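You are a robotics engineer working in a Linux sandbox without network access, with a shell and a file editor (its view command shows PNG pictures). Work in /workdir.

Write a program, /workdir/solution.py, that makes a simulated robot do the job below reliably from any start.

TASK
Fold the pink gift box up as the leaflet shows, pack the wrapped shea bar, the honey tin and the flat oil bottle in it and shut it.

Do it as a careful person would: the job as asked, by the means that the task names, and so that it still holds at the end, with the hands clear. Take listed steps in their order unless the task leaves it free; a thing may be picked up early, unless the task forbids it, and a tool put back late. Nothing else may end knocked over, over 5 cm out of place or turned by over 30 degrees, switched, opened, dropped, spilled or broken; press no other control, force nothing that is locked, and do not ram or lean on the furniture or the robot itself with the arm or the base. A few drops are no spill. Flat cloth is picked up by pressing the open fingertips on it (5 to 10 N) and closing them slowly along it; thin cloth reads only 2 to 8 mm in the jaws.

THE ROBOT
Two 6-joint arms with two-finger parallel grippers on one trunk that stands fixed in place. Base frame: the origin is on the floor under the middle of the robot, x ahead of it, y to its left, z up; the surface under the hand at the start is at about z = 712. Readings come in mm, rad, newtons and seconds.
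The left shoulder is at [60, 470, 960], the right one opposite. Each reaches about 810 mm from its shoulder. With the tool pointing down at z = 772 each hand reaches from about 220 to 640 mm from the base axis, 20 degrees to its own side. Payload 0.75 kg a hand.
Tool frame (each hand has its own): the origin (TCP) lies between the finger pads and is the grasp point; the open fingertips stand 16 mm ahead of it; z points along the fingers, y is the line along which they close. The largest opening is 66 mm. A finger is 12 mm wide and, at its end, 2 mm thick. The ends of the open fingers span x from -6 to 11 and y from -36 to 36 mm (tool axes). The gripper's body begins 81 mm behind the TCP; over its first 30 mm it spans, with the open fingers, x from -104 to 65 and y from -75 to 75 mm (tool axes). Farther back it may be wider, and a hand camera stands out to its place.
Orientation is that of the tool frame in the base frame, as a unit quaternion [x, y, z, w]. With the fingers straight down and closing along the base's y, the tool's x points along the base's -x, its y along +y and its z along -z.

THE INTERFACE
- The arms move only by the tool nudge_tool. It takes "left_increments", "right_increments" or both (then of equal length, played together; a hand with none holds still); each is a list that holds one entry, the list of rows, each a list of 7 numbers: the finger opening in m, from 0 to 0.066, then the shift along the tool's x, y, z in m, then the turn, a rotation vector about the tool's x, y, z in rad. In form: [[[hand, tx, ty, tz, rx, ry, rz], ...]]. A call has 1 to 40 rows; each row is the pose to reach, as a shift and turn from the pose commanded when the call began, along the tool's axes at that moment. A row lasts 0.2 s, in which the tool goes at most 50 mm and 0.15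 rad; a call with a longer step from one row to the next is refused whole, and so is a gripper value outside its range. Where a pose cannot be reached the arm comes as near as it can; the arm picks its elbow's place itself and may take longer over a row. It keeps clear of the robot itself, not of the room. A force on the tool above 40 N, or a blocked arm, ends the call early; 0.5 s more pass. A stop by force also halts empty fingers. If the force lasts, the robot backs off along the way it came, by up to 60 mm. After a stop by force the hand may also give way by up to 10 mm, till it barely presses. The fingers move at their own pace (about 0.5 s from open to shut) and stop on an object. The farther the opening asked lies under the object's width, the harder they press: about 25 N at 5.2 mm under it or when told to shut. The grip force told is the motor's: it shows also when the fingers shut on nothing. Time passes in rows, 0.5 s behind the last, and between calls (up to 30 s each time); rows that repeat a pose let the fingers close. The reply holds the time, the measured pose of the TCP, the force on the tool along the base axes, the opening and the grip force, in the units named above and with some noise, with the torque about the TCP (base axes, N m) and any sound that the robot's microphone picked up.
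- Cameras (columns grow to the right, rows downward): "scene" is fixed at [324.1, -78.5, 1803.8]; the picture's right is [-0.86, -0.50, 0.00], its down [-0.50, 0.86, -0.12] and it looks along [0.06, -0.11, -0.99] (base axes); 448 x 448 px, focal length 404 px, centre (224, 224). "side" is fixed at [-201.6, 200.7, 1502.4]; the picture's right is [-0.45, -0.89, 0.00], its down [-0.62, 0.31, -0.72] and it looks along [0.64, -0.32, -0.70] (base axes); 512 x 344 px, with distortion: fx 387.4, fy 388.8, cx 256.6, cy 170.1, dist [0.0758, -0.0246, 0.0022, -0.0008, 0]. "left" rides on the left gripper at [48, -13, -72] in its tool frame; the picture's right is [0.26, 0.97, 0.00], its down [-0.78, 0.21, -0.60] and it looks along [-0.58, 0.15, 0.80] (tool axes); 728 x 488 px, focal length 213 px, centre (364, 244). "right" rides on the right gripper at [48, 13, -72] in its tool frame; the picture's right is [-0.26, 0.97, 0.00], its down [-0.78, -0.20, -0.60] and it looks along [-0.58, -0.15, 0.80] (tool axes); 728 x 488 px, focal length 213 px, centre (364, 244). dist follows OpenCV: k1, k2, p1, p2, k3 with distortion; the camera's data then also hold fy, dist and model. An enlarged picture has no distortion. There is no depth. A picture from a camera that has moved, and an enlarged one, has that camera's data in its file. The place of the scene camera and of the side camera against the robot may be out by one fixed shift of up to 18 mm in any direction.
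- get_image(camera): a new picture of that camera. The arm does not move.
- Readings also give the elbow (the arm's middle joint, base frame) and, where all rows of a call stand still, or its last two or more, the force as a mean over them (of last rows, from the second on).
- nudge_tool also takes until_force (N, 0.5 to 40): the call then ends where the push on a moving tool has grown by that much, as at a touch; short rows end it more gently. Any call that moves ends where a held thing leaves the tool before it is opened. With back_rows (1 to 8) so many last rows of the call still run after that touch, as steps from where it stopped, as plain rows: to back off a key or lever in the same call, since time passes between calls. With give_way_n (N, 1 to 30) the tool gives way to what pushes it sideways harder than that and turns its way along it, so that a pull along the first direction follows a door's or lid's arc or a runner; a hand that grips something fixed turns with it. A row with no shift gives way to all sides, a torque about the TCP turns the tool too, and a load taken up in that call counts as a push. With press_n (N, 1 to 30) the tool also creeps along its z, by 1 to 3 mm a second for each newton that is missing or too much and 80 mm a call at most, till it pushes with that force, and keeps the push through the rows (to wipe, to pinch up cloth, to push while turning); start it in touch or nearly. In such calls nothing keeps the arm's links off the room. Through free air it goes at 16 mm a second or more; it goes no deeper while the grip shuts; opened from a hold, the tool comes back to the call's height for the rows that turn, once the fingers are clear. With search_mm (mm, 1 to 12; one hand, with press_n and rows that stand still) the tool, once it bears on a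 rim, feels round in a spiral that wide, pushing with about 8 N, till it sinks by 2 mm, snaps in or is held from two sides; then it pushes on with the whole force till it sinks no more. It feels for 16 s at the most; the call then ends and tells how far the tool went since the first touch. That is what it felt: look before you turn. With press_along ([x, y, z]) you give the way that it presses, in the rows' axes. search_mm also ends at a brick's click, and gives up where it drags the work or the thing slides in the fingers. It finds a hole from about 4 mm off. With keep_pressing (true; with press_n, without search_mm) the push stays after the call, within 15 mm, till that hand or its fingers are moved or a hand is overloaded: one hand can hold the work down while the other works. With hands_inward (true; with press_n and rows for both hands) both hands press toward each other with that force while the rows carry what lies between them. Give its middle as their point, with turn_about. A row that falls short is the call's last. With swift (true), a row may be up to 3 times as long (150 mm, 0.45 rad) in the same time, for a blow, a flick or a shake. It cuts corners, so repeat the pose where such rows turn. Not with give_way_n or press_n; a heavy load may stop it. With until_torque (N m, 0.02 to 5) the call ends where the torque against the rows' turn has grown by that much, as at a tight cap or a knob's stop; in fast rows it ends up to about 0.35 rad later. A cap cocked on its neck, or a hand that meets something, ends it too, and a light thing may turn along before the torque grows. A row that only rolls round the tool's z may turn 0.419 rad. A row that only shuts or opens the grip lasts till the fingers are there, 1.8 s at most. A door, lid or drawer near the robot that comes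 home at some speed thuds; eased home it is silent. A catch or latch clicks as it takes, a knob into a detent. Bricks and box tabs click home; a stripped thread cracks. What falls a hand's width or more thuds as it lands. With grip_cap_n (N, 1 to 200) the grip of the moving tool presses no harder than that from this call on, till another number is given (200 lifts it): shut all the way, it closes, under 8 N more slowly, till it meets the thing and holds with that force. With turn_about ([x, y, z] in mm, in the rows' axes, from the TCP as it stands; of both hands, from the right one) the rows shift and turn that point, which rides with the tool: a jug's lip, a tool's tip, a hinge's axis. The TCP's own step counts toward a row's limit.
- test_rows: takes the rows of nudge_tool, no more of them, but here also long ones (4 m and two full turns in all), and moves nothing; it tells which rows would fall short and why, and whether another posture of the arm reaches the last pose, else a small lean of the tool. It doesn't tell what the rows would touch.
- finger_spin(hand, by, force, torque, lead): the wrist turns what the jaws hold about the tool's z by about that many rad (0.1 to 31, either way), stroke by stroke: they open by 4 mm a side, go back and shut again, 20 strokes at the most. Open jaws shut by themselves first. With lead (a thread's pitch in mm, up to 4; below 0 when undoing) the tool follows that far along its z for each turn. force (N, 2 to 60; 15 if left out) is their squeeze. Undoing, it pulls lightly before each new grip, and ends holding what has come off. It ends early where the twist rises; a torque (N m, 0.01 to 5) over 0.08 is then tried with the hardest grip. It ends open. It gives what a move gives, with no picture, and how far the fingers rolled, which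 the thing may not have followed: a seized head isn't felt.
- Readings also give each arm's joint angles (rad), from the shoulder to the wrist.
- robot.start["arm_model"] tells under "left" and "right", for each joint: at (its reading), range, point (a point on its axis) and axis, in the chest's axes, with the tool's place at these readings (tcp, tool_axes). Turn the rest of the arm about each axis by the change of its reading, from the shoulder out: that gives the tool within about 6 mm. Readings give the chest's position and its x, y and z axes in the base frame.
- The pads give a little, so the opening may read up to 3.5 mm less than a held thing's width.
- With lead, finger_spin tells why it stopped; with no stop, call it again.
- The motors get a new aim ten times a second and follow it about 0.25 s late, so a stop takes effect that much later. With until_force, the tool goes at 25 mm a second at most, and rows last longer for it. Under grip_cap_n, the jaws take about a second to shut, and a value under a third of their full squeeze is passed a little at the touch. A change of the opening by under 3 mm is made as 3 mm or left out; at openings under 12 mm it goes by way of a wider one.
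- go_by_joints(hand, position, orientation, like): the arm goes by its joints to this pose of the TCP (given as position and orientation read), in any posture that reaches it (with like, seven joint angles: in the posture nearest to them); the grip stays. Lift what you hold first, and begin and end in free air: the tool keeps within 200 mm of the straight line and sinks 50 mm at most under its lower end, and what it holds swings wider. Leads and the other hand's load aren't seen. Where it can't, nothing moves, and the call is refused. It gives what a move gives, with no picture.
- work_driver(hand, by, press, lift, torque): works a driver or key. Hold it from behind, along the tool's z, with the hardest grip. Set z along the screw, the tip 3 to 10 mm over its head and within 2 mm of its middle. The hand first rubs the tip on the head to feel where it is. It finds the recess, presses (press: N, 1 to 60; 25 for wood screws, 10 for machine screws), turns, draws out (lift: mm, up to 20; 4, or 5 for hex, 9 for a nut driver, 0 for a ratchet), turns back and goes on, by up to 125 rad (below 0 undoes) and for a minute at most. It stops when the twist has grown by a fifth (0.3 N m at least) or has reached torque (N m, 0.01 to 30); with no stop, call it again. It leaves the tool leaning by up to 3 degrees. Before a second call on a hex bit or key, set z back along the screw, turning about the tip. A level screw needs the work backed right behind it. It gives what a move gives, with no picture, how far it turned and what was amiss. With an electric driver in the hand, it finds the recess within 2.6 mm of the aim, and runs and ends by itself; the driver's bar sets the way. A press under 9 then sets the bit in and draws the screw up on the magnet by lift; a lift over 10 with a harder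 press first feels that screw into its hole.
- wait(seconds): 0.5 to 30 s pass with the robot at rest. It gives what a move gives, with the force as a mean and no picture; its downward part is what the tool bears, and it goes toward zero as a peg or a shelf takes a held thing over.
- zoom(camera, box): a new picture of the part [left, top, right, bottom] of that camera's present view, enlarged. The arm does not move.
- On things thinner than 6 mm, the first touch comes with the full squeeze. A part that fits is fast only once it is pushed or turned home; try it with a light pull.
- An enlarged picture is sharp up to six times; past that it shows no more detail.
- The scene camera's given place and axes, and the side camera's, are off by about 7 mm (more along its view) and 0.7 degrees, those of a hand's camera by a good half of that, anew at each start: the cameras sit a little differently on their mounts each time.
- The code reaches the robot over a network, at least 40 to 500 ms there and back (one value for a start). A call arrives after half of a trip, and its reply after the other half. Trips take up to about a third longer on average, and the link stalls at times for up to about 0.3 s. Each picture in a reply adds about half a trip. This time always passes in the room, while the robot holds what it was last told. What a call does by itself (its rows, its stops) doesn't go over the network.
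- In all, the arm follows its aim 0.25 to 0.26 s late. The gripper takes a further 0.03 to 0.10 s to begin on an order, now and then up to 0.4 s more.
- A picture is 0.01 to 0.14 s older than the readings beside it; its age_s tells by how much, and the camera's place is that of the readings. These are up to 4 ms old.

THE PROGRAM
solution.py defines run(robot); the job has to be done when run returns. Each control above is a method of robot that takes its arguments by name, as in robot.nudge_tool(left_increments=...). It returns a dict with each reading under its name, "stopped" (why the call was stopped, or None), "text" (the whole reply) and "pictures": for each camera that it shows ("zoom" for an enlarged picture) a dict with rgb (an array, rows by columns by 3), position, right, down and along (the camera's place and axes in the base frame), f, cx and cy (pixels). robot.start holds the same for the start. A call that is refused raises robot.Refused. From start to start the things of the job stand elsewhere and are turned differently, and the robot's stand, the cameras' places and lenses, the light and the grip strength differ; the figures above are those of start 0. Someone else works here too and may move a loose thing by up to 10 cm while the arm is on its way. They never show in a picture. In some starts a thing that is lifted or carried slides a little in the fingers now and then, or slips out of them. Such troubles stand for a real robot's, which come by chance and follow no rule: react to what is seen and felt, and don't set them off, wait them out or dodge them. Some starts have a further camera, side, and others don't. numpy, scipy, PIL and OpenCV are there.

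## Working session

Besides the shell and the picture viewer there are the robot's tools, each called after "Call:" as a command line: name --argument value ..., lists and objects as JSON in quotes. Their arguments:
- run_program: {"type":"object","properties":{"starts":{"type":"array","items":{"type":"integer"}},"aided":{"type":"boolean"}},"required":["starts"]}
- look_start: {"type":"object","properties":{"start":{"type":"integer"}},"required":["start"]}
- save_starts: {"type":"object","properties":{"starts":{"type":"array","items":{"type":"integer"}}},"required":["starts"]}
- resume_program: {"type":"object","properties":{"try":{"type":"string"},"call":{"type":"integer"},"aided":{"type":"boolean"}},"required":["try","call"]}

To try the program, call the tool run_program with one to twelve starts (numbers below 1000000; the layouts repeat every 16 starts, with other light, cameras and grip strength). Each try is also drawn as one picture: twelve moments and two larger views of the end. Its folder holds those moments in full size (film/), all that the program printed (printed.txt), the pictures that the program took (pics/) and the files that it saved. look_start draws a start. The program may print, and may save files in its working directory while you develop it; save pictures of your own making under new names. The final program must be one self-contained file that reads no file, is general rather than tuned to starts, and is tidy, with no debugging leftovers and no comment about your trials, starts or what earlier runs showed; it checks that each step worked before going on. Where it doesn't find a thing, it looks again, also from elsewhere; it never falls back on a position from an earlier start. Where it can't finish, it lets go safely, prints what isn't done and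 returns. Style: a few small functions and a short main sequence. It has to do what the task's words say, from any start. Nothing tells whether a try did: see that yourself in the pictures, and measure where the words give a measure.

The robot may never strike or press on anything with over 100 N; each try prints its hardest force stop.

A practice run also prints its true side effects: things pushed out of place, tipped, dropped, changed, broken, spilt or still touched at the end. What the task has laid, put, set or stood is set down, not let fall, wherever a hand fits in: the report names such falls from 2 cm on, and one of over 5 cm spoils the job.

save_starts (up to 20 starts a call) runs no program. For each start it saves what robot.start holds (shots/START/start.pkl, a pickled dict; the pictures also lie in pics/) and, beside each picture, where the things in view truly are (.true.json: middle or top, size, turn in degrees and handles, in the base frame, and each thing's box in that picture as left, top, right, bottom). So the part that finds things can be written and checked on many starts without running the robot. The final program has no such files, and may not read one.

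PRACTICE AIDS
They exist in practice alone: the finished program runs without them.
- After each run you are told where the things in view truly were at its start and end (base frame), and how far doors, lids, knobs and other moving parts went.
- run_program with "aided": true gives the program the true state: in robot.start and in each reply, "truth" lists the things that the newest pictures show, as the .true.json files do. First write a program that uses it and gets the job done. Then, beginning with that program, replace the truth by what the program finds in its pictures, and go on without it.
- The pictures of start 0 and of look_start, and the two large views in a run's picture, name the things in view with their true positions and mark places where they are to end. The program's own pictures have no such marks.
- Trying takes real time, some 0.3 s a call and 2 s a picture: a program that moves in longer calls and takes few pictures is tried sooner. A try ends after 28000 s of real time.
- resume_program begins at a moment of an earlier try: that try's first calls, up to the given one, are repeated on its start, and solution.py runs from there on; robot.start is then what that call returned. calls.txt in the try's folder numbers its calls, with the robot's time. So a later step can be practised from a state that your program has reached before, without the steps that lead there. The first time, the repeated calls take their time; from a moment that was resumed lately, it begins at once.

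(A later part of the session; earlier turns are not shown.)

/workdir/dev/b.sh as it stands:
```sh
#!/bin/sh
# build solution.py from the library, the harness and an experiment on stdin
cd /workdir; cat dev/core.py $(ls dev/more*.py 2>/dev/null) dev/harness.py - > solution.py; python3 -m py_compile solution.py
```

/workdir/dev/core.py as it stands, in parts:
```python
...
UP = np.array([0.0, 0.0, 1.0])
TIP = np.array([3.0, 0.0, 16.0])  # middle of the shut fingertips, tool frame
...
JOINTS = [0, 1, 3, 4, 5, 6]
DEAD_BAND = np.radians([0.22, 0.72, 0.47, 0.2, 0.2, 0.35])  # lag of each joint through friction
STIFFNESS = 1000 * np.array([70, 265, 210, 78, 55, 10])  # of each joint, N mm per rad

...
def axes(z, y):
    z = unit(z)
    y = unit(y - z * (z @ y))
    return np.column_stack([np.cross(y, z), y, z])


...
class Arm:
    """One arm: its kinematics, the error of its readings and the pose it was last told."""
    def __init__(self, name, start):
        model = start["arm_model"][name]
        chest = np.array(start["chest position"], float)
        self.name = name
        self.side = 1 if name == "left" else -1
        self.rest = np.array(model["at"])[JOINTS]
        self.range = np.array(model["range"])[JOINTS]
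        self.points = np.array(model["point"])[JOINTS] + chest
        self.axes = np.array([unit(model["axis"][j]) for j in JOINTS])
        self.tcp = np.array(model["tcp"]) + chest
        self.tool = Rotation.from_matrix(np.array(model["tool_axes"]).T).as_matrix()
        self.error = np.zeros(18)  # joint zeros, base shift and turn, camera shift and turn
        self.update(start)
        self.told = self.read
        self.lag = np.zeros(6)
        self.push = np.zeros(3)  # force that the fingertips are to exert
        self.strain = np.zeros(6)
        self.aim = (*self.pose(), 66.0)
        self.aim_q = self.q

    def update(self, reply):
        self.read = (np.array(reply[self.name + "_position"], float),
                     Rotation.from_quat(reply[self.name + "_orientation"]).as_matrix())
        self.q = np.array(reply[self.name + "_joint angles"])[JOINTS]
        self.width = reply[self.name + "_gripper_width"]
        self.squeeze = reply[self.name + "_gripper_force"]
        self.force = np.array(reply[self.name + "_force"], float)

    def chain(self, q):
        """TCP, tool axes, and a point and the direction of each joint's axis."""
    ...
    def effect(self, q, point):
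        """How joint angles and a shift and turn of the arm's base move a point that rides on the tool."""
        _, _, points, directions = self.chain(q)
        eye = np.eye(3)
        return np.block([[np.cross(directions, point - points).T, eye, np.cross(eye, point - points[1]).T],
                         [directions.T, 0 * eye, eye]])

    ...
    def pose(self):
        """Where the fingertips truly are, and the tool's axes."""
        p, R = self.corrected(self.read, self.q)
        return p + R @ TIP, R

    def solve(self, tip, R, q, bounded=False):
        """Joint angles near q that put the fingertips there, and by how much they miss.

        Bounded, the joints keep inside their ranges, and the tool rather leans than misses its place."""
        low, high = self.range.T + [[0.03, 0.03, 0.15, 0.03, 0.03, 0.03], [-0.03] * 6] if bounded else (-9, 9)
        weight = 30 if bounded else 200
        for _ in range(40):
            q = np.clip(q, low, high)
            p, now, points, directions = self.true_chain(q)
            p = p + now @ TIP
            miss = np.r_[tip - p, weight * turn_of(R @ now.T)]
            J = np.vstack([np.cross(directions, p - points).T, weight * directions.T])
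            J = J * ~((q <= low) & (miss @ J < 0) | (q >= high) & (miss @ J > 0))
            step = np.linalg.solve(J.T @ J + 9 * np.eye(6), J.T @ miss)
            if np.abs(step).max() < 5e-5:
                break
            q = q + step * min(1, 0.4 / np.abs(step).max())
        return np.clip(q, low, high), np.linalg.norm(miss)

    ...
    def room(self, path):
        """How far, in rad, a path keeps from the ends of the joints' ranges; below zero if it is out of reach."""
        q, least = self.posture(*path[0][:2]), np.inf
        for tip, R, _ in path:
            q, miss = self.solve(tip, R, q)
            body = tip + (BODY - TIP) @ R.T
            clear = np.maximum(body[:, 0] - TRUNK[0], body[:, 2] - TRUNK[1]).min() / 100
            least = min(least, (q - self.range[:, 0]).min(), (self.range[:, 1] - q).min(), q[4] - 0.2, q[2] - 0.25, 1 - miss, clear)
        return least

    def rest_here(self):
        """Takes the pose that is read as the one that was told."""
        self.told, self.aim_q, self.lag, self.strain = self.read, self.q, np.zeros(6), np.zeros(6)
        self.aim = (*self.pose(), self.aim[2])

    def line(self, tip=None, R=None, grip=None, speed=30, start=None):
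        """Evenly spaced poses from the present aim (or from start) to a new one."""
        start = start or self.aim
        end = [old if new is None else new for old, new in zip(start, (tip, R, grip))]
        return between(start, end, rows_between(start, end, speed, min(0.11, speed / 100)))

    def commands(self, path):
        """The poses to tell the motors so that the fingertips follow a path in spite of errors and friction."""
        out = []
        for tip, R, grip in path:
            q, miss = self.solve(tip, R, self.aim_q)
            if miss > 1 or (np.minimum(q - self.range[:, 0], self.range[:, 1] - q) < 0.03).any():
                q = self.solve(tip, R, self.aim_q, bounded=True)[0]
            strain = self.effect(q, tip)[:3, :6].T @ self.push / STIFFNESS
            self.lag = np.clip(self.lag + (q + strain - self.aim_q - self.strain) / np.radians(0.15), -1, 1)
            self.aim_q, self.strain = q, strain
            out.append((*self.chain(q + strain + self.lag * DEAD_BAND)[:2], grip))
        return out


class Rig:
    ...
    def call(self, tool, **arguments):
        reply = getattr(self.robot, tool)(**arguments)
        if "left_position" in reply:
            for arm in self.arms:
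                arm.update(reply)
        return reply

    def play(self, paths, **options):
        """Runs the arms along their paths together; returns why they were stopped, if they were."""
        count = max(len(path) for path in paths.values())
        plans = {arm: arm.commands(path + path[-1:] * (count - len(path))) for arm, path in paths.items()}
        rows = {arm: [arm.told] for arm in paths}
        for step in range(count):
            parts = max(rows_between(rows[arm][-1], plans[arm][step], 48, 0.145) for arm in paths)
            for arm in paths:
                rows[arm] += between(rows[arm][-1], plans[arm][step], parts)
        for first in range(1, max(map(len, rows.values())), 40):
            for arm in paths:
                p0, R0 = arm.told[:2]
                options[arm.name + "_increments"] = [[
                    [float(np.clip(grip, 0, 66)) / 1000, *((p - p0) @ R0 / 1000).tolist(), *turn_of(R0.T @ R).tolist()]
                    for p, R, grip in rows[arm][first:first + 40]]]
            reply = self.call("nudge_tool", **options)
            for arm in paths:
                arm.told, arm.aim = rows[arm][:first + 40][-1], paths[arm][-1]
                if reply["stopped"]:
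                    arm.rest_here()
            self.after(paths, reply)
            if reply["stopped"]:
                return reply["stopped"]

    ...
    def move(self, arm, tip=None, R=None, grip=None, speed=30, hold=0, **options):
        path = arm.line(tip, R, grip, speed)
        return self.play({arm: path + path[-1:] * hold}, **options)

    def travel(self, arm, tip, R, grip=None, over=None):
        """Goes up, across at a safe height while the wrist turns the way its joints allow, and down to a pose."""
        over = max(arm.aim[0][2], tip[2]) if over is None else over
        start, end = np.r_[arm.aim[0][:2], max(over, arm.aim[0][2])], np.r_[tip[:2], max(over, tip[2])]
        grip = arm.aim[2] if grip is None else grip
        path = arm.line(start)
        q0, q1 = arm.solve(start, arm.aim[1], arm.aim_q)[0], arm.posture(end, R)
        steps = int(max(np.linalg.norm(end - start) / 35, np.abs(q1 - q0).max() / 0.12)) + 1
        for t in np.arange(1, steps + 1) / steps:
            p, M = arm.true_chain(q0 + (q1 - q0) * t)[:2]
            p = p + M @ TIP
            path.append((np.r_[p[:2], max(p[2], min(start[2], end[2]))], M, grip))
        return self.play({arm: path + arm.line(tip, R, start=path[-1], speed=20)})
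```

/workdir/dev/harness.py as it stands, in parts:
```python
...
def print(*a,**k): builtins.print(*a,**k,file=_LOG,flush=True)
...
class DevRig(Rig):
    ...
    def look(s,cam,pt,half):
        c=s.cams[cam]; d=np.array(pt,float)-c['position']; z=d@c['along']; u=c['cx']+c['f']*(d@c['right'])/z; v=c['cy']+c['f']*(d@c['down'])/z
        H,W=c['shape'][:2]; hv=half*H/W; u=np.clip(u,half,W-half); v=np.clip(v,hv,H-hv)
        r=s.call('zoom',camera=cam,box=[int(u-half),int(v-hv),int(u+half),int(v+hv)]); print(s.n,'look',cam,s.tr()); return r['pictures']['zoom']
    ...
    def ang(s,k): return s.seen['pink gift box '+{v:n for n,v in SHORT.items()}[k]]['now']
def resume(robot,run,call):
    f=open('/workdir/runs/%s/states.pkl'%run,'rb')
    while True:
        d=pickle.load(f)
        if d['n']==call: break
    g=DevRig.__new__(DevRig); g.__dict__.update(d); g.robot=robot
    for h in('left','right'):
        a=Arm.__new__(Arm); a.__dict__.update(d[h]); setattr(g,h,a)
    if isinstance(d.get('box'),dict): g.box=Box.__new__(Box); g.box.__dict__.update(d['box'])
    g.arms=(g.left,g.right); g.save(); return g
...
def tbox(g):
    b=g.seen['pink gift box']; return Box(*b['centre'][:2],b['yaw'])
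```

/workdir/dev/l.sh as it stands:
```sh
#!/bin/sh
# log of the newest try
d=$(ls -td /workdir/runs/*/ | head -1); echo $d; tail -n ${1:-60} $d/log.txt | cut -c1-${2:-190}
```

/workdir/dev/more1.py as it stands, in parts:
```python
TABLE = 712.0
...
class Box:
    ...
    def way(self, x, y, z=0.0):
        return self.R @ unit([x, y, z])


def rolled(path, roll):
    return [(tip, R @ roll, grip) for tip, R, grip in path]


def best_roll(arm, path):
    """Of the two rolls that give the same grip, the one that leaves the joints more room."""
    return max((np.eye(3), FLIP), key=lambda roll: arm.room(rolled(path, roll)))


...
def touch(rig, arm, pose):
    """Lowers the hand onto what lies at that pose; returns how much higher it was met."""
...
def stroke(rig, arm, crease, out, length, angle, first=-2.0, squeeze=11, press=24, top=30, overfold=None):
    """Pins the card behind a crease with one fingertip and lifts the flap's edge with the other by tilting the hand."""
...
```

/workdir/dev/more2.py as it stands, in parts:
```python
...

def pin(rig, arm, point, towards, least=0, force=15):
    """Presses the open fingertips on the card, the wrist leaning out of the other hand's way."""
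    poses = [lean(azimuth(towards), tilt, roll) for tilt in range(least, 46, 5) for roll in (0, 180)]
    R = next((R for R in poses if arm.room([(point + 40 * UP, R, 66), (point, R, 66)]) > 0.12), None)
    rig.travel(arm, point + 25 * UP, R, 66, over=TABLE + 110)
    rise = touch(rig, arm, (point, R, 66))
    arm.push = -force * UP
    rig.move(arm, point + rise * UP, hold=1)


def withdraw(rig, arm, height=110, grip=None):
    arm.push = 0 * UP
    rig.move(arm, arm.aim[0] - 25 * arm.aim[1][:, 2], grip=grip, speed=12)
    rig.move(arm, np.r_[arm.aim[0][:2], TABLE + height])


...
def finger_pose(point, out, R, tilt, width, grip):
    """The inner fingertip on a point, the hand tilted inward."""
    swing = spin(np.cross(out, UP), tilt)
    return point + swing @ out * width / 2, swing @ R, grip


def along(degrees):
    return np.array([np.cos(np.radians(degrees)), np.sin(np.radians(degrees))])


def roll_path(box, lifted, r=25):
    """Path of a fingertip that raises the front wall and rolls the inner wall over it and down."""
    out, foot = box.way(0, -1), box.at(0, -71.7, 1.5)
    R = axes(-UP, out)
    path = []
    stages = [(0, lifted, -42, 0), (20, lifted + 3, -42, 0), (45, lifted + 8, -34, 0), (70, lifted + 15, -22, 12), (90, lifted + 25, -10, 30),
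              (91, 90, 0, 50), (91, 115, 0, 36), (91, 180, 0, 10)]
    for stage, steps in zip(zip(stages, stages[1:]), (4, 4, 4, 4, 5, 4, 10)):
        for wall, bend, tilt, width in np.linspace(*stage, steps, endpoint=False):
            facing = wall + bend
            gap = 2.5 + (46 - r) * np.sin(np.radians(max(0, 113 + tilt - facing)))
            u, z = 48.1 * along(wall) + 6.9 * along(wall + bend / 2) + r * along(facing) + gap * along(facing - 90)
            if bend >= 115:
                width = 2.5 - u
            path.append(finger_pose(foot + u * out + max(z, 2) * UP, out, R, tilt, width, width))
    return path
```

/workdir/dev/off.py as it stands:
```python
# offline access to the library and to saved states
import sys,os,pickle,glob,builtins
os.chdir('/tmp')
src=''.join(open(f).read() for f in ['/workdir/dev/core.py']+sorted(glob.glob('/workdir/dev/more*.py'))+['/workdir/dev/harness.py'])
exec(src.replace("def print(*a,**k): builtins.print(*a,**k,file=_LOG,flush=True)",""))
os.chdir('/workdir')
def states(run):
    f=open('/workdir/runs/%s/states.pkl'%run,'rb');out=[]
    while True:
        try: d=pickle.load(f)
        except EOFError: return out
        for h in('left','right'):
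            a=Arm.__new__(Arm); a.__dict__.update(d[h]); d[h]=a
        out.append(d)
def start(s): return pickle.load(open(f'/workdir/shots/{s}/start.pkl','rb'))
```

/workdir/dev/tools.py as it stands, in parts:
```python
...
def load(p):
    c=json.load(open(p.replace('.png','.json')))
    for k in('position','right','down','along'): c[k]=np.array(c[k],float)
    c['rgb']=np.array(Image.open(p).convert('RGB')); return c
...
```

Call:
resume_program --try "028_start15" --call 188

```text
start 15: the program ran to its end; ended at 1002 s after 175 calls; force stops 0; side effects: none; picture: runs/030_start15/film.png
truly, at the start (base frame, mm): pink gift box middle [432.0, -93.0, 713.0], turned 178.0 degrees; wrapped shea bar middle [586.0, 116.0, 722.0], turned -154.0 degrees; pink gift box inside top [432.0, -94.0, 715.0], turned 178.0 degrees; honey tin middle [274.0, 125.0, 722.0], turned -2.0 degrees; flat oil bottle middle [470.0, 131.0, 721.0], turned 162.0 degrees; pink gift box right side middle [321.0, -88.0, 713.0], turned to 0.0 degrees (shut 90.0, open 0.0); pink gift box right front ear middle [325.0, 9.0, 713.0], turned to -0.0 degrees (shut 90.0, open 0.0); pink gift box right back ear middle [317.0, -183.0, 713.0], turned to 0.0 degrees (shut 90.0, open 0.0); pink gift box front wall middle [436.0, 3.0, 713.0], turned to -0.0 degrees (shut 90.0, open 0.0); pink gift box back wall middle [428.0, -188.0, 713.0], turned to -0.0 degrees (shut 90.0, open 0.0); pink gift box wall top middle [437.0, 30.0, 713.0], turned to -0.0 degrees (shut 90.0, open 0.0); pink gift box inner wall middle [438.0, 57.0, 713.0], turned to 0.0 degrees (shut 90.0, open 0.0); pink gift box right lid wing middle [324.0, -278.0, 713.0], turned to 0.0 degrees (shut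 90.0, open 0.0); pink gift box left side middle [542.0, -97.0, 713.0], turned to 0.0 degrees (shut 90.0, open 0.0); blue dish middle [396.0, 270.0, 719.0], turned 0.0 degrees; pink gift box lid middle [424.0, -279.0, 713.0], turned to -0.0 degrees (shut 90.0, open 0.0)
truly, at the end (base frame, mm): pink gift box middle [396.0, -45.0, 714.0], turned -151.0 degrees; wrapped shea bar middle [586.0, 116.0, 722.0], turned -154.0 degrees; pink gift box inside top [397.0, -47.0, 715.0], turned -151.0 degrees; honey tin middle [271.0, 134.0, 722.0], turned -3.0 degrees; flat oil bottle middle [470.0, 131.0, 721.0], turned 162.0 degrees; beeswax candle middle [296.0, 385.0, 732.0], turned 0.0 degrees; blue dish middle [396.0, 270.0, 719.0], turned 0.0 degrees; pink gift box right lid wing middle [400.0, -259.0, 714.0], turned to 0.2 degrees (shut 90.0, open 0.0); white bowl middle [456.0, 400.0, 744.0], turned 0.0 degrees; pink gift box right back ear middle [373.0, -143.0, 744.0], turned to 77.3 degrees (shut 90.0, open 0.0); red candle cup middle [296.0, 465.0, 727.0], turned 0.0 degrees; pink gift box lid middle [487.0, -208.0, 714.0], turned to 0.0 degrees (shut 90.0, open 0.0); pink gift box lid flap middle [528.0, -283.0, 714.0], turned to 0.1 degrees (shut 90.0, open 0.0); pink gift box right side middle [315.0, -90.0, 737.0], turned to 73.8 degrees (shut 90.0, open 0.0); pink gift box back wall middle [443.0, -129.0, 714.0], turned to -0.0 degrees (shut 90.0, open 0.0); pink gift box inner wall middle [323.0, 86.0, 714.0], turned to -0.0 degrees (shut 90.0, open 0.0)
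truly, parts that move: pink gift box right side turns from 90 (shut) to 0 (open) degrees: 0 at the start, 0 to 73.8 on the way, 73.8 at the end; pink gift box right front ear turns from 90 (shut) to 0 (open) degrees: -0 at the start, -0 to 74.1 on the way, 74.1 at the end; pink gift box right back ear turns from 90 (shut) to 0 (open) degrees: 0 at the start, 0 to 77.3 on the way, 77.3 at the end; pink gift box front wall turns from 90 (shut) to 0 (open) degrees: -0 at the start, -0 to -0 on the way, -0 at the end; pink gift box back wall turns from 90 (shut) to 0 (open) degrees: -0 at the start, -0 to -0 on the way, -0 at the end; pink gift box wall top turns from 90 (shut) to 0 (open) degrees: -0 at the start, -0 to 0.8 on the way, 0.8 at the end; pink gift box inner wall turns from 90 (shut) to 0 (open) degrees: 0 at the start, 0 to 0 on the way, -0 at the end; pink gift box right lid wing turns from 90 (shut) to 0 (open) degrees: 0 at the start, 0 to 0.2 on the way, 0.2 at the end
```

```bash
cd /workdir; dev/l.sh 300 | grep "gbj\|TEXT\|cannot" | head -20; python3 /tmp/a.py 030 left;  python3 /tmp/a.py 030 right
```

```text
gbj 1.3000000000000114 [ 4.4 -1.2 22.9] [-1.8 -1.6  0.6]
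gbj 1.3000000000000114 [ 7.4 -6.8 25.7] [-4.1 -2.9  0.5]
gbj 1.2000000000000455 [-1.4 -1.6 -4.6] [-0.2  0.5 -0. ]
gbj 1.1999999999999318 [ -5.3  -4.3 -15.6] [-1.   1.8  0. ]
83 read-vs-chain [ 0.    0.03 -0.09 -0.    0.06  0.02] [0.04 0.13 0.26 0.07 0.15 0.08]
0 1 31 mean 0.34 sd 0.10 g 0.0 0.0 slope 0.00 res 0.10
0 -1 43 mean -0.24 sd 0.08 g 0.0 0.0 slope 0.00 res 0.08
1 1 52 mean -0.23 sd 0.44 g 7.79 1.29 slope 0.06 res 0.43
1 -1 28 mean -1.84 sd 0.35 g 7.49 1.24 slope -0.26 res 0.14
2 1 44 mean -0.20 sd 0.37 g 3.39 0.24 slope -0.17 res 0.36
2 -1 37 mean -0.91 sd 1.19 g 3.41 0.22 slope 0.20 res 1.19
3 1 27 mean 0.15 sd 0.14 g -0.18 0.16 slope -0.55 res 0.11
3 -1 32 mean -0.13 sd 0.24 g 0.05 0.14 slope -0.80 res 0.21
4 1 35 mean 0.18 sd 0.60 g -0.16 0.17 slope 0.66 res 0.58
4 -1 43 mean 0.04 sd 0.26 g 0.0 0.21 slope -0.34 res 0.25
5 1 41 mean 0.40 sd 0.26 g -0.0 0.0 slope 0.00 res 0.26
5 -1 39 mean -0.28 sd 0.21 g -0.0 0.0 slope 0.00 res 0.21
87 read-vs-chain [-0.   -0.02  0.02  0.01 -0.01 -0.01] [0.04 0.05 0.06 0.08 0.08 0.1 ]
0 1 33 mean 0.22 sd 0.12 g 0.0 0.0 slope 0.00 res 0.12
0 -1 44 mean -0.30 sd 0.13 g 0.0 0.0 slope 0.00 res 0.13
1 1 53 mean -0.42 sd 0.26 g 6.92 1.13 slope -0.04 res 0.25
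1 -1 31 mean -1.58 sd 0.30 g 6.25 1.09 slope -0.21 res 0.19
2 1 54 mean 0.02 sd 0.20 g 3.1 0.26 slope -0.36 res 0.18
2 -1 32 mean -0.79 sd 0.19 g 3.16 0.23 slope -0.29 res 0.18
3 1 33 mean 0.18 sd 0.21 g -0.05 0.18 slope -0.56 res 0.18
3 -1 40 mean -0.23 sd 0.20 g 0.13 0.16 slope -0.61 res 0.18
4 1 25 mean 0.13 sd 0.18 g -0.18 0.21 slope -0.42 res 0.16
4 -1 57 mean -0.15 sd 0.19 g -0.04 0.21 slope -0.17 res 0.18
5 1 35 mean 0.29 sd 0.24 g 0.0 0.0 slope 0.00 res 0.24
5 -1 44 mean -0.33 sd 0.30 g -0.0 0.0 slope 0.00 res 0.30
```

```bash
cd /workdir; cat > /tmp/a.py <<'E'
exec(open('/workdir/dev/off.py').read())
from scipy.optimize import least_squares
np.set_printoptions(precision=3)
S=states('030_start15'); data={}
for h in('left','right'):
    rows=[]; prev=None
    for d in S:
        a=d[h]
        if prev is not None and not np.allclose(prev.told[0],a.told[0]):
            e=a.error; a.error=np.zeros(18)
            qc=a.solve(a.told[0]+a.told[1]@TIP,a.told[1],a.q)[0]
            p,R,P,D=a.chain(a.q)
            # moment arms of: elbow (for joint 1), wrist (joints 1,2), tool com (all), tool x offset
            T=lambda pt,js:[np.cross(pt-P[j],-UP)@D[j]*(j in js)/100 for j in range(6)]
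            B=np.array([T(P[2],(1,)),T(P[4],(1,2)),T(p-90*R[:,2],(1,2,3,4,5)),np.array(T(p+10*R[:,0],(1,2,3,4,5)))-T(p,(1,2,3,4,5))])
            rows.append((np.degrees(qc-a.q),a.lag,B,a.effect(a.q,p+R@TIP)[:,:6])); a.error=e
        prev=a
    data[h]=rows[5:]
def model(x,r):
    g=x[:4]@r[2]; K=np.array([70,265,210,78,55,10.])
    return r[1]*(x[4:10]+x[10]*np.abs(g)/K*100)-g/K*100
for h in('left','right','both'):
    rows=data['left']+data['right'] if h=='both' else data[h]
    f=lambda x:np.concatenate([(r[0]-model(x,r))[np.abs(r[1])>.99] for r in rows])
    o=least_squares(f,np.r_[.3,.3,.3,0,np.ones(6)*.2,.1],loss='soft_l1',f_scale=.2); x=o.x
    E=np.array([r[0]-model(x,r) for r in rows]); m=np.array([np.abs(r[1])>.99 for r in rows])
    print(h,x); print(' mean',[E[m[:,j],j].mean().round(2) for j in range(6)],'sd',[E[m[:,j],j].std().round(2) for j in range(6)])
    W=np.array([r[3]@np.radians(e) for r,e in zip(rows,E)]); print(' tip mean',W[:,:3].mean(0),'sd',W[:,:3].std(0),np.degrees(W[:,3:].std(0)))
    print(' long moves',W[0::2,:3].std(0),'short',W[1::2,:3].std(0))
E
python3 /tmp/a.py | sed 's/np.float64//g'
```

```text
left [ 0.238  0.352  0.167 -0.039  0.284  0.102  0.118  0.1    0.07   0.346  0.623]
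 mean [(0.05), (0.0), (-0.03), (-0.03), (0.14), (0.05)] sd [(0.09), (0.18), (0.29), (0.17), (0.23), (0.24)]
 tip mean [-0.492 -0.027  0.165] sd [0.655 0.795 0.95 ] [0.144 0.144 0.17 ]
 long moves [0.591 0.818 1.13 ] short [0.701 0.768 0.722]
right [ 0.854  0.19   0.143 -0.059  0.262  0.14   0.224  0.17   0.11   0.309  0.513]
 mean [(-0.04), (-0.03), (-0.0), (-0.01), (-0.04), (-0.02)] sd [(0.12), (0.2), (0.19), (0.17), (0.18), (0.27)]
 tip mean [ 0.403 -0.102  0.244] sd [0.833 0.884 1.476] [0.184 0.189 0.194]
 long moves [0.954 0.836 0.988] short [0.675 0.929 1.827]
both [ 0.523  0.279  0.151 -0.035  0.273  0.129  0.193  0.14   0.095  0.33   0.556]
 mean [(0.0), (-0.01), (-0.01), (-0.02), (0.04), (0.01)] sd [(0.12), (0.2), (0.28), (0.17), (0.22), (0.26)]
 tip mean [-0.061 -0.395  0.193] sd [0.779 0.86  1.229] [0.164 0.166 0.185]
 long moves [0.869 0.875 1.039] short [0.674 0.845 1.387]
```

```bash
cd /workdir; python3 - <<'E'
s=open('dev/core.py').read()
s=s.replace('''DEAD_BAND = np.radians([0.22, 0.72, 0.47, 0.2, 0.2, 0.35])  # lag of each joint through friction
''','''DEAD_BAND = np.radians([0.27, 0.13, 0.19, 0.14, 0.1, 0.33])  # lag of each unloaded joint through friction
''')
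s=s.replace('''        self.told = self.read
        self.lag = np.zeros(6)
        self.push = np.zeros(3)  # force that the fingertips are to exert
        self.strain = np.zeros(6)
        self.aim = (*self.pose(), 66.0)
        self.aim_q = self.q
''','''        self.push = np.zeros(3)  # force that the fingertips are to exert
        self.aim = (None, None, 66.0)
        self.rest_here()
''')
old=s[s.index('    def rest_here'):s.index('    def line(')]
s=s.replace(old,'''    def sag(self, q):
        """How far each joint gives under the arm's own weight."""
        p, R, points, directions = self.chain(q)
        weights = ((points[2], 9.1, 2), (points[4], 4.9, 3), (p - 90 * R[:, 2] - 2 * R[:, 0], 2.6, 6))
        return sum((np.cross(at - points, -weight * UP) * directions).sum(1) * (np.arange(6) < borne)
                   for at, weight, borne in weights) / STIFFNESS

    def rest_here(self):
        """Guesses from the readings what the motors aim at, as is needed after a stop."""
        self.told, self.sure = self.chain(self.q - self.sag(self.q))[:2], False
        self.aim_q, self.lag, self.strain = self.q, np.zeros(6), np.zeros(6)
        self.aim = (*self.pose(), self.aim[2])

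''')
s=s.replace('''            out.append((*self.chain(q + strain + self.lag * DEAD_BAND)[:2], grip))
''','''            sag = self.sag(q)
            out.append((*self.chain(q + strain - sag + self.lag * (DEAD_BAND + 0.56 * np.abs(sag)))[:2], grip))
''')
s=s.replace('''                if reply["stopped"]:
                    arm.rest_here()
''','''                if reply["stopped"]:
                    arm.rest_here()
                elif f"{arm.name} hand out of reach" in reply["text"]:
                    arm.rest_here()
''')
s=s.replace('''    def travel(self, arm''','''    def resync(self, arm):
        """Gives the motors a known aim again, in free air."""
        if not arm.sure and arm.room([arm.aim]) > 0.1:
            p, R = arm.told[:2]
            self.call("go_by_joints", hand=arm.name, position=p.tolist(), like=np.insert(arm.q, 2, 0).tolist(),
                      orientation=Rotation.from_matrix(R).as_quat().tolist())
            arm.sure = True

    def travel(self, arm''')
s=s.replace('''        return self.play({arm: path + arm.line(tip, R, start=path[-1], speed=20)})''','''        if not arm.sure:
            self.play({arm: path})
            self.resync(arm)
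            path = [arm.aim]
        return self.play({arm: path + arm.line(tip, R, start=path[-1], speed=20)})''')
open('dev/core.py','w').write(s)
h=open('dev/harness.py').read()
h=h.replace("a=Arm.__new__(Arm); a.__dict__.update(d[h]); setattr","a=Arm.__new__(Arm); a.sure=False; a.__dict__.update(d[h]); setattr")
open('dev/harness.py','w').write(h)
E
dev/b.sh <<'E'
def run(robot):
    g=resume(robot,'028_start15',179)
    L,R=g.left,g.right
    b=tbox(g)
    a=0
    for i in range(4):
        stroke(g,L,b.at(0,-123),b.way(0,-1),49.5,a)
        withdraw(g,L)
        g.look('scene',tbox(g).at(0,0),90); b=tbox(g); a=g.ang('IW')+g.ang('WT')
        if a>20: break
    pin(g,R,b.at(0,45,3),b.way(0,1),least=30)
    path=roll_path(b,a); path=rolled(path,best_roll(L,path)); print('room',L.room(path))
    t,M,_=path[0]
    g.travel(L,t+b.way(0,-1)*25+15*UP,M,0,over=TABLE+90)
    g.move(L,t+b.way(0,-1)*15,speed=10)
    g.move(L,t,speed=6)
    for i in range(0,len(path),3):
        g.play({L:path[i:i+3]},grip_cap_n=25)
    g.play({L:[(*path[-1][:2],0)]*3})
    g.look('side',b.at(0,0),70)
    g.move(L,grip=30,hold=2); withdraw(g,L); withdraw(g,R)
    g.look('side',b.at(0,0),70)
E
```

```text
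(no output)
```

Call:
resume_program --try "028_start15" --call 179 --aided true

```text
start 15: the program ran to its end; ended at 534 s after 65 calls; force stops 0; side effects: none; picture: runs/031_start15/film.png
truly, at the start (base frame, mm): pink gift box middle [432.0, -93.0, 713.0], turned 178.0 degrees; wrapped shea bar middle [586.0, 116.0, 722.0], turned -154.0 degrees; pink gift box inside top [432.0, -94.0, 715.0], turned 178.0 degrees; honey tin middle [274.0, 125.0, 722.0], turned -2.0 degrees; flat oil bottle middle [470.0, 131.0, 721.0], turned 162.0 degrees; pink gift box right side middle [321.0, -88.0, 713.0], turned to 0.0 degrees (shut 90.0, open 0.0); pink gift box right front ear middle [325.0, 9.0, 713.0], turned to -0.0 degrees (shut 90.0, open 0.0); pink gift box right back ear middle [317.0, -183.0, 713.0], turned to 0.0 degrees (shut 90.0, open 0.0); pink gift box front wall middle [436.0, 3.0, 713.0], turned to -0.0 degrees (shut 90.0, open 0.0); pink gift box back wall middle [428.0, -188.0, 713.0], turned to -0.0 degrees (shut 90.0, open 0.0); pink gift box wall top middle [437.0, 30.0, 713.0], turned to -0.0 degrees (shut 90.0, open 0.0); pink gift box inner wall middle [438.0, 57.0, 713.0], turned to 0.0 degrees (shut 90.0, open 0.0); pink gift box right lid wing middle [324.0, -278.0, 713.0], turned to 0.0 degrees (shut 90.0, open 0.0); pink gift box left side middle [542.0, -97.0, 713.0], turned to 0.0 degrees (shut 90.0, open 0.0); blue dish middle [396.0, 270.0, 719.0], turned 0.0 degrees; pink gift box lid middle [424.0, -279.0, 713.0], turned to -0.0 degrees (shut 90.0, open 0.0)
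truly, at the end (base frame, mm): pink gift box middle [393.0, -56.0, 714.0], turned -151.0 degrees; wrapped shea bar middle [586.0, 116.0, 722.0], turned -154.0 degrees; pink gift box inside top [393.0, -58.0, 715.0], turned -151.0 degrees; honey tin middle [271.0, 129.0, 722.0], turned -3.0 degrees; flat oil bottle middle [470.0, 131.0, 721.0], turned 162.0 degrees; pink gift box inner wall middle [325.0, 67.0, 747.0], turned to 25.2 degrees (shut 90.0, open 0.0); pink gift box wall top middle [334.0, 50.0, 729.0], turned to 2.3 degrees (shut 90.0, open 0.0); pink gift box left back ear middle [493.0, -96.0, 741.0], turned to 56.2 degrees (shut 90.0, open 0.0); pink gift box right back ear middle [370.0, -161.0, 743.0], turned to 61.9 degrees (shut 90.0, open 0.0); pink gift box front wall middle [347.0, 27.0, 721.0], turned to 17.1 degrees (shut 90.0, open 0.0); pink gift box left front ear middle [412.0, 40.0, 743.0], turned to 77.0 degrees (shut 90.0, open 0.0); pink gift box back wall middle [439.0, -140.0, 714.0], turned to 0.1 degrees (shut 90.0, open 0.0); pink gift box right front ear middle [298.0, -22.0, 744.0], turned to 74.6 degrees (shut 90.0, open 0.0); pink gift box left side middle [473.0, -12.0, 737.0], turned to 78.4 degrees (shut 90.0, open 0.0); pink gift box right side middle [311.0, -101.0, 737.0], turned to 73.9 degrees (shut 90.0, open 0.0); pink gift box lid middle [483.0, -219.0, 714.0], turned to -0.2 degrees (shut 90.0, open 0.0)
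truly, parts that move: pink gift box right side turns from 90 (shut) to 0 (open) degrees: 0 at the start, 0 to 89.4 on the way, 73.9 at the end; pink gift box right front ear turns from 90 (shut) to 0 (open) degrees: -0 at the start, -0 to 79 on the way, 74.6 at the end; pink gift box right back ear turns from 90 (shut) to 0 (open) degrees: 0 at the start, 0 to 77.5 on the way, 61.9 at the end; pink gift box front wall turns from 90 (shut) to 0 (open) degrees: -0 at the start, -0.2 to 40.7 on the way, 17.1 at the end; pink gift box back wall turns from 90 (shut) to 0 (open) degrees: -0 at the start, -0.5 to 0.3 on the way, 0.1 at the end; pink gift box wall top turns from 90 (shut) to 0 (open) degrees: -0 at the start, -0.3 to 15 on the way, 2.3 at the end; pink gift box inner wall turns from 90 (shut) to 0 (open) degrees: 0 at the start, 0 to 51.2 on the way, 25.2 at the end; pink gift box right lid wing turns from 90 (shut) to 0 (open) degrees: 0 at the start, 0 to 0.2 on the way, 0.2 at the end
```

```bash
cd /workdir; dev/l.sh 100 | sed -E 's/ (L|R)BE=[0-9-]+//g'
```

```text
/workdir/runs/031_start15/
180 L 422s [  -1.1 -141.   127.9] e [-1.1  4.4 17.9] t5.5/4.5 F [ 3 -4 -1] w 65.9 0N (395 -45 714 y-151 t0) LFE=77 RFE=74 
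182 L 425s [   1.4 -147.4   16.7] e [ 1.4 -2.  -0.9] t3.9/4.5 F [-1  2  2] w 65.9 0N (395 -45 714 y-151 t0) LFE=77 RFE=74 
183 L 426s [   1.6 -145.4   10.1] e [ 1.6 -0.   0.4] t4.5/4.5 F [-1  1  1] w 65.9 0N (395 -45 714 y-151 t0) LFE=77 RFE=74 
184 L 428s [   2.1 -145.9    3.5] e [ 2.1 -0.5  0.9] t4.5/4.5 F [-3  4 11] w 65.9 1N (395 -45 714 y-151 t0) LFE=77 RFE=74 
185 L 429s [   1.4 -140.5    3.6] e [ 1.4 -2.1  0. ] t4.1/4.5 F [-4  4  5] w 65.9 1N (395 -45 714 y-151 t0) LFE=77 RFE=74 
186 L 431s [   1.1 -140.4    2.3] e [ 1.1 -1.9 -0.5] t1.9/2.0 F [-2  1 21] w 65.9 0N (395 -45 714 y-151 t0) LFE=77 RFE=74 
187 L 433s [   1.  -133.5   18.6] e [ 1.  -0.2 -1.2] t-29.6/-30.0 F [-7 11 29] w 60.5 10N (395 -45 714 y-151 t0) LS=79 RS=73 LFE=77 RFE=74 WT=15 IW=28 
188 L 435s [   1.4 -136.    21.1] e [ 1.   1.5 -0.3] t-29.4/-30.0 F [ 4 -7 -1] w 65.5 0N (396 -46 713 y-151 t0) RS=73 LFE=77 RFE=74 WT=1 IW=8 
189 L 436s [   0.5 -122.2   57.6] e [0.1 0.2 0.2] t-29.7/-30.0 F [-4  7  0] w 65.5 0N (396 -46 714 y-151 t0) LS=79 RS=73 LFE=77 RFE=74 WT=1 IW=8 
190 L 438s [  -0.2 -110.9   88.1] e [-0.6 -1.   9. ] t-27.8/-30.0 F [-7 10  3] w 65.5 0N (396 -46 714 y-151 t0) RS=73 LFE=77 RFE=74 WT=1 IW=8 
191 L 439s [  -0.2 -112.5  112.8] e [-0.6 -2.6  2.8] t-28.3/-30.0 F [-4  8  2] w 65.5 0N (396 -46 714 y-151 t0) LFE=77 RFE=74 WT=1 IW=8 
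192 look scene (396 -46 714 y-151 t0) LFE=77 RFE=74 WT=1 IW=8
193 L 444s [   0.1 -144.1   26.5] e [0.1 0.6 0.5] t4.4/4.5 F [ 1 -1  1] w 65.5 0N (396 -46 714 y-151 t0) LFE=77 RFE=74 WT=1 IW=8 
194 L 446s [  -0.  -144.9    9.9] e [-0.  -0.2  0.3] t4.5/4.5 F [-2  1  2] w 65.5 0N (396 -46 714 y-151 t0) LFE=77 RFE=74 WT=1 IW=8 
195 L 447s [   0.5 -145.7    3.6] e [ 0.5 -1.   1. ] t4.3/4.5 F [-3  3  9] w 65.9 1N (396 -46 714 y-151 t0) LFE=77 RFE=74 WT=1 IW=8 
196 L 449s [   0.5 -138.     3.7] e [-0.4  0.2  0.1] t4.2/4.5 F [-3  3  1] w 65.5 0N (397 -46 714 y-151 t0) LFE=77 RFE=74 WT=1 IW=8 
197 L 450s [  -0.4 -139.4    2.3] e [-0.8 -0.3 -0.5] t1.5/2.0 F [-3  4 24] w 65.5 0N (397 -47 714 y-151 t0) LFE=77 RFE=74 WT=1 IW=8 
198 L 452s [  -0.6 -132.3   17.8] e [-1.   0.9 -1.7] t-28.6/-30.0 F [-6  7 27] w 59.3 9N (397 -47 714 y-151 t0) LS=79 RS=73 LFE=77 RFE=74 WT=13 IW=39 
199 L 454s [   0.7 -137.1   21.3] e [ 0.3 -0.4 -0.2] t-29.7/-30.0 F [ 4 -6 -2] w 65.5 0N (397 -47 713 y-151 t0) LS=79 RS=73 LFE=77 RFE=74 WT=1 IW=15 
200 L 455s [   0.2 -121.3   58.6] e [-0.2  0.4  1.2] t-29.3/-30.0 F [1 1 0] w 65.5 0N (397 -47 714 y-151 t0) LS=79 RS=73 LFE=77 RFE=74 WT=1 IW=15 
201 L 457s [  -0.5 -112.2   86.3] e [-0.9 -3.   7.1] t-27.8/-30.0 F [-6 10  1] w 65.5 0N (397 -47 714 y-151 t0) LS=79 RS=73 LFE=77 RFE=74 WT=1 IW=15 
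202 L 459s [  -0.2 -107.5  136.8] e [-0.6  1.7 26.8] t-26.1/-30.0 F [-9 12  3] w 65.5 0N (397 -47 714 y-151 t0) LFE=77 RFE=74 WT=1 IW=15 
203 look scene (397 -47 714 y-151 t0) LFE=77 RFE=74 WT=1 IW=15
204 L 465s [   0.6 -143.1   31.1] e [ 0.6  0.3 -0.5] t4.6/4.5 F [0 0 1] w 65.5 0N (397 -47 714 y-151 t0) LFE=77 RFE=74 WT=1 IW=15 
205 L 466s [   0.6 -145.8    6.9] e [ 0.6 -2.4 -2.7] t4.2/4.5 F [-1  3  1] w 65.5 0N (397 -47 714 y-151 t0) LFE=77 RFE=74 WT=1 IW=15 
206 L 468s [   0.5 -145.6    3.5] e [ 0.5 -2.2  0.9] t4.2/4.5 F [-3  5 11] w 65.9 1N (397 -47 714 y-151 t0) LFE=77 RFE=74 WT=1 IW=15 
207 L 469s [   0.1 -138.7    3.4] e [ 0.1 -2.3 -0.1] t4.1/4.5 F [-4  6  7] w 65.9 1N (397 -47 714 y-151 t0) LFE=77 RFE=74 WT=1 IW=15 
208 L 470s [  -0.2 -138.1    2.5] e [-0.2 -1.6 -0.3] t1.7/2.0 F [-4  4 25] w 65.1 0N (397 -47 714 y-151 t0) LFE=77 RFE=74 WT=1 IW=15 
209 L 473s [  -0.6 -129.7   17.1] e [-0.6  0.3 -2. ] t-28.3/-30.0 F [-6  9 27] w 55.8 9N (397 -47 714 y-151 t0) LS=79 RS=73 LFE=77 RFE=74 WT=9 IW=51 
210 L 474s [   0.3 -134.9   26. ] e [0.  2.7 4.6] t-29.5/-30.0 F [-1  2  0] w 65.9 0N (399 -50 714 y-151 t0) LS=79 RS=73 LFE=77 RFE=74 WT=1 IW=22 
211 L 476s [  -1.4 -115.7   73.8] e [-1.7  6.9 16.5] t-26.7/-30.0 F [-4  7  2] w 65.9 0N (399 -50 714 y-151 t0) LS=79 RS=73 LFE=77 RFE=74 WT=1 IW=22 
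212 L 478s [  -1.4 -112.4   96.5] e [-1.7 -2.2 17.5] t-26.4/-30.0 F [-3  4  1] w 65.9 0N (399 -50 714 y-151 t0) LFE=77 RFE=74 WT=1 IW=22 
213 L 479s [  -0.9 -112.3  128.9] e [-1.2 -2.2 18.9] t-26.6/-30.0 F [-4  6  2] w 65.9 0N (399 -50 714 y-151 t0) LFE=77 RFE=74 WT=1 IW=22 
214 look scene (399 -50 714 y-151 t0) LFE=77 RFE=74 WT=1 IW=22
215 R 482s [ -3.7  43.8 120.3] e [-3.7 -1.2 10.3] t-1.1/0.0 F [0 0 1] w 65.9 0N (399 -50 714 y-151 t0) LS=79 RS=73 LFE=77 RFE=74 WT=1 IW=22 
217 R 486s [ 0.2 44.2 28.8] e [ 0.2 -0.8  0.8] t0.2/0.0 F [-3 -2  1] w 65.9 0N (399 -50 714 y-151 t0) LS=79 RS=73 LFE=77 RFE=74 WT=1 IW=22 
218 R 487s [-3.6 44.2 15.2] e [-3.6 -0.8  5.2] t-0.6/0.0 F [-5 -4  7] w 65.5 0N (399 -50 713 y-151 t0) LS=79 RS=77 LFE=77 RFE=74 WT=1 IW=22 
219 R 488s [-9.6 53.2  8.3] e [-6.2  3.5  5.3] t-1.0/0.0 F [ 0 -2  9] w 65.5 0N (393 -48 714 y-150 t0) LS=81 RS=88 LFE=77 RFE=74 WT=1 IW=22 
220 R 490s [-9.4 53.7  7.7] e [-4.6  4.3 -0.6] t-0.6/0.0 F [ 8  6 16] w 65.1 0N (392 -49 713 y-150 t0) LS=81 RS=88 LFE=77 RFE=74 WT=1 IW=22 
room -0.1542157335618813
221 L 499s [  -1.6 -153.5   99.3] e [ 4.9 23.4 80.8] t-45.8/-42.0 F [ 2 -3 -2] w 0.0 0N (391 -49 713 y-151 t0) LS=81 RS=88 LFE=77 RFE=74 WT=1 IW=22 
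222 L 501s [  -7.7 -177.7   18.6] e [-1.2 -0.8  0.1] t-42.0/-42.0 F [0 2 2] w 0.0 0N (391 -49 713 y-151 t0) LS=81 RS=88 LFE=77 RFE=74 WT=1 IW=22 
223 L 503s [ -11.1 -165.9    8. ] e [-3.2  1.4  4.5] t-42.7/-42.0 F [-2  8 10] w 0.0 0N (390 -50 713 y-151 t0) LS=80 RS=88 LFE=77 RFE=74 WT=1 IW=22 
224 L 504s [ -12.3 -167.3    1.9] e [-5.5 -8.7 -1.6] t-40.9/-42.0 F [-11  19  21] w 0.0 0N (394 -55 713 y-151 t0) LS=79 RS=85 LFE=77 RFE=74 IW=15 
225 L 506s [ -12.5 -166.5    8.4] e [-5.2 -9.4 -7. ] t-40.5/-42.0 F [-3  9  0] w 0.0 0N (394 -56 713 y-151 t0) LS=79 RS=85 LFE=77 RFE=74 WT=0 IW=23 
226 L 508s [ -12.9 -148.6   39.3] e [-5.6 -4.  -3.2] t-39.5/-40.0 F [-1  4 -3] w 0.0 0N (394 -56 713 y-151 t0) LS=79 RS=85 LFE=77 RFE=74 FW=9 WT=9 IW=39 
   TEXT ["left hand out of reach, approached as far as the arm can: row 3 (row 3: the arm can't take that pose from this posture; short by 15.0 mm and 0.0 rad)"]
227 L 509s [ -12.6 -129.6   57.7] e [0. 0. 0.] t-36.0/-36.0 F [ 0  3 -2] w 0.0 0N (394 -56 713 y-151 t0) LS=79 RS=85 LFE=77 RFE=74 FW=19 WT=13 IW=48 
   TEXT ["left hand out of reach, approached as far as the arm can: row 1 (row 1: the arm can't take that pose from this posture; short by 32.0 mm and 0.052 rad)"]
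228 L 510s [ -12.1 -127.5   59.1] e [0. 0. 0.] t-35.7/-35.7 F [0 4 0] w 1.6 0N (394 -56 713 y-151 t0) LS=79 RS=85 LFE=77 RFE=74 FW=20 WT=13 IW=48 
   TEXT ["left hand out of reach, approached as far as the arm can: row 1 (row 1: the arm can't take that pose from this posture; short by 28.0 mm and 0.105 rad)"]
229 L 512s [ -11.7 -126.6   60.2] e [0. 0. 0.] t-35.7/-35.7 F [0 3 0] w 11.3 0N (394 -56 713 y-151 t0) LS=79 RS=85 LFE=77 RFE=74 FW=24 WT=13 IW=50 
   TEXT ["left hand out of reach, approached as far as the arm can: row 1 (row 1: the arm can't take that pose from this posture; short by 23.0 mm and 0.122 rad)"]
230 L 514s [ -11.4 -125.5   61.2] e [0. 0. 0.] t-35.7/-35.7 F [0 2 0] w 25.0 0N (394 -56 713 y-151 t0) LS=79 RS=84 LFE=77 RFE=75 FW=30 WT=14 IW=50 
   TEXT ["left hand out of reach, approached as far as the arm can: row 1 (row 1: the arm can't take that pose from this posture; short by 21.0 mm and 0.122 rad)"]
231 L 516s [  -8.7 -126.3   60.7] e [0. 0. 0.] t-35.0/-35.0 F [-1  2  0] w 37.8 0N (394 -56 713 y-151 t0) LS=79 RS=83 LFE=77 RFE=77 FW=35 WT=13 IW=49 
   TEXT ["left hand out of reach, approached as far as the arm can: row 1 (row 1: the arm can't take that pose from this posture; short by 19.0 mm and 0.14 rad)"]
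232 L 517s [  -9.5 -125.8   60.8] e [0. 0. 0.] t-35.0/-35.0 F [0 3 0] w 49.5 0N (393 -56 713 y-151 t0) LS=79 RS=83 LFE=77 RFE=79 FW=40 WT=13 IW=48 
   TEXT ["left hand out of reach, approached as far as the arm can: row 1 (row 1: the arm can't take that pose from this posture; short by 21.0 mm and 0.14 rad)"]
233 L 518s [  -9.3 -125.6   60.7] e [0. 0. 0.] t-35.0/-35.0 F [0 4 1] w 39.0 0N (393 -56 713 y-151 t0) LS=79 RS=83 LFE=77 RFE=78 FW=38 WT=11 IW=46 
   TEXT ["left hand out of reach, approached as far as the arm can: row 1 (row 1: the arm can't take that pose from this posture; short by 22.0 mm and 0.14 rad)"]
234 L 519s [  -9.3 -124.8   61.3] e [0. 0. 0.] t-35.1/-35.1 F [0 2 0] w 31.6 0N (393 -56 713 y-151 t0) LS=79 RS=83 LFE=77 RFE=78 FW=37 WT=10 IW=45 
   TEXT ["left hand out of reach, approached as far as the arm can: row 1 (row 1: the arm can't take that pose from this posture; short by 22.0 mm and 0.14 rad)"]
235 L 521s [  -9.  -124.3   61.6] e [0. 0. 0.] t-34.8/-34.8 F [0 2 1] w 25.4 0N (393 -56 713 y-151 t0) LS=79 RS=83 LFE=77 RFE=77 FW=36 WT=10 IW=44 
   TEXT ["left hand out of reach, approached as far as the arm can: row 1 (row 1: the arm can't take that pose from this posture; short by 20.0 mm and 0.14 rad)"]
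236 L 523s [  -8.3 -123.6   62. ] e [0. 0. 0.] t-34.7/-34.7 F [-2  3  2] w 17.2 0N (393 -56 713 y-151 t0) LS=79 RS=83 LFE=77 RFE=77 FW=36 WT=10 IW=42 
   TEXT ["left hand out of reach, approached as far as the arm can: row 1 (row 1: the arm can't take that pose from this posture; short by 20.0 mm and 0.14 rad)"]
237 L 525s [  -8.1 -124.4   61.4] e [0. 0. 0.] t-34.0/-34.0 F [-1  3  2] w 0.0 18N (393 -56 713 y-151 t0) LS=79 RS=83 LFE=77 RFE=75 FW=31 WT=8 IW=37 
238 look side (393 -56 713 y-151 t0) LS=79 RS=83 LFE=77 RFE=75 FW=31 WT=8 IW=37
239 L 527s [  -8.2 -126.1   60.2] e [-0.1 -1.7 -1.2] t-33.3/-34.0 F [-3  3  3] w 29.6 0N (393 -56 713 y-151 t0) LS=79 RS=83 LFE=77 RFE=78 FW=40 WT=9 IW=40 
240 L 528s [  -8.3 -136.2   82. ] e [-0.1  2.1 -0.2] t-33.7/-34.0 F [ 1 -3 -3] w 30.0 0N (393 -56 713 y-151 t0) LS=79 RS=82 LFE=77 RFE=74 FW=17 WT=2 IW=25 
241 L 530s [  -8.5 -135.5  110.9] e [-0.3  2.8  0.9] t-33.8/-34.0 F [ 0 -1 -2] w 30.0 0N (393 -56 713 y-151 t0) LS=79 RS=82 LFE=77 RFE=74 FW=17 WT=2 IW=25 
242 R 532s [-8.4 55.5 31.6] e [-0.3  0.3  1.6] t0.0/0.0 F [ 3  2 -2] w 65.9 0N (393 -56 714 y-151 t0) LS=78 RS=73 LFE=77 RFE=74 FW=17 WT=2 IW=25 
243 R 533s [ -9.7  55.5 111.4] e [-1.6  0.4  1.4] t-0.6/0.0 F [ 0  0 -2] w 65.9 0N (393 -56 714 y-151 t0) LS=78 RS=73 LFE=77 RFE=74 FW=17 WT=2 IW=25 
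244 look side (393 -56 714 y-151 t0) LS=78 RS=73 LFE=77 RFE=74 FW=17 WT=2 IW=25
```

```bash
cd /workdir; python3 - <<'E'
s=open('dev/core.py').read()
s=s.replace('''        low, high = self.range.T + [[0.03, 0.03, 0.15, 0.03, 0.03, 0.03], [-0.03] * 6] if bounded else (-9, 9)
''','''        low, high = self.range.T if bounded else (-9, 9)
''')
s=s.replace('''        self.range = np.array(model["range"])[JOINTS]
''','''        self.range = np.array(model["range"])[JOINTS] + [0.04, -0.04]
        self.range[[2, 4], 0] = 0.22  # clear of the stretched elbow and of the straight wrist
''')
s=s.replace("(self.range[:, 1] - q).min(), q[4] - 0.2, q[2] - 0.25, 1 - miss, clear)","(self.range[:, 1] - q).min(), 1 - miss, clear)")
s=s.replace("self.range[:, 1] - q) < 0.03).any()","self.range[:, 1] - q) < 0).any()")
open('dev/core.py','w').write(s)
h=open('dev/harness.py').read()
h=h.replace("setattr(g,h,a)\n    if isinstance","setattr(g,h,a); a.range=Arm(h,pickle.load(open('/workdir/shots/15/start.pkl','rb'))).range\n    if isinstance")
open('dev/harness.py','w').write(h)
s=open('dev/more2.py').read()
s=s.replace('''def pin(rig, arm, point, towards, least=0, force=15):''','''def pin(rig, arm, point, towards, least=0, force=15, grip=66):''')
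s=s.replace('''    rig.travel(arm, point + 25 * UP, R, 66, over=TABLE + 110)
    rise = touch(rig, arm, (point, R, 66))''','''    rig.travel(arm, point + 25 * UP, R, grip, over=TABLE + 110)
    rise = touch(rig, arm, (point, R, grip))''')
s=s.replace("> 0.12), None)","> 0.06), None)")
i=s.index('def roll_path')
s=s[:i]+'''def roll_path(box, lifted, r=21):
    """Path of a fingertip that raises the front wall and rolls the inner wall over it and down."""
    out, foot = box.way(0, -1), box.at(0, -71.7, 1.5)
    R = axes(-UP, out)
    path = []
    stages = [(0, lifted, -30, 0), (24, lifted + 16, -30, 0), (55, lifted + 22, -28, 0), (90, lifted + 28, -8, 20),
              (91, 92, 0, 50), (91, 115, 0, 36), (91, 180, 0, 10)]
    for stage, steps in zip(zip(stages, stages[1:]), (5, 5, 6, 4, 4, 9)):
        for wall, bend, tilt, width in np.linspace(*stage, steps, endpoint=False):
            facing = wall + bend
            u, z = 48.1 * along(wall) + 6.9 * along(wall + bend * 0.4) + 46 * along(facing) + 2.5 * along(facing - 90) \\
                - (46 - r) * along(max(facing, 113 + tilt))
            if bend >= 115:
                width = 2.5 - u
            path.append(finger_pose(foot + u * out + max(z, 2) * UP, out, R, tilt, width, width))
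    return path
'''
open('dev/more2.py','w').write(s)
E
dev/b.sh <<'E'
def run(robot):
    g=resume(robot,'031_start15',214)
    L,R=g.left,g.right
    b=tbox(g); a=g.ang('IW')+g.ang('WT')
    stroke(g,L,b.at(0,-125),b.way(0,-1),47.5,a,overfold=85)
    withdraw(g,L)
    g.look('scene',tbox(g).at(0,0),90); b=tbox(g); a=g.ang('IW')+g.ang('WT')
    pin(g,R,b.at(0,25,3),b.way(0,1),least=30,grip=24)
    path=roll_path(b,a); path=rolled(path,best_roll(L,path)); print('room',L.room(path))
    t,M,_=path[0]
    g.travel(L,t+b.way(0,-1)*20+10*UP,M,0,over=TABLE+90)
    g.move(L,t+b.way(0,-1)*10,speed=10)
    g.move(L,t,speed=6)
    for i in range(0,len(path),3):
        g.play({L:path[i:i+3]},grip_cap_n=25)
    g.play({L:[(*path[-1][:2],0)]*3})
    g.look('side',b.at(0,0),70)
    g.move(L,grip=30,hold=2); withdraw(g,L); withdraw(g,R)
    g.look('side',b.at(0,0),70)
E
```

```text
(no output)
```

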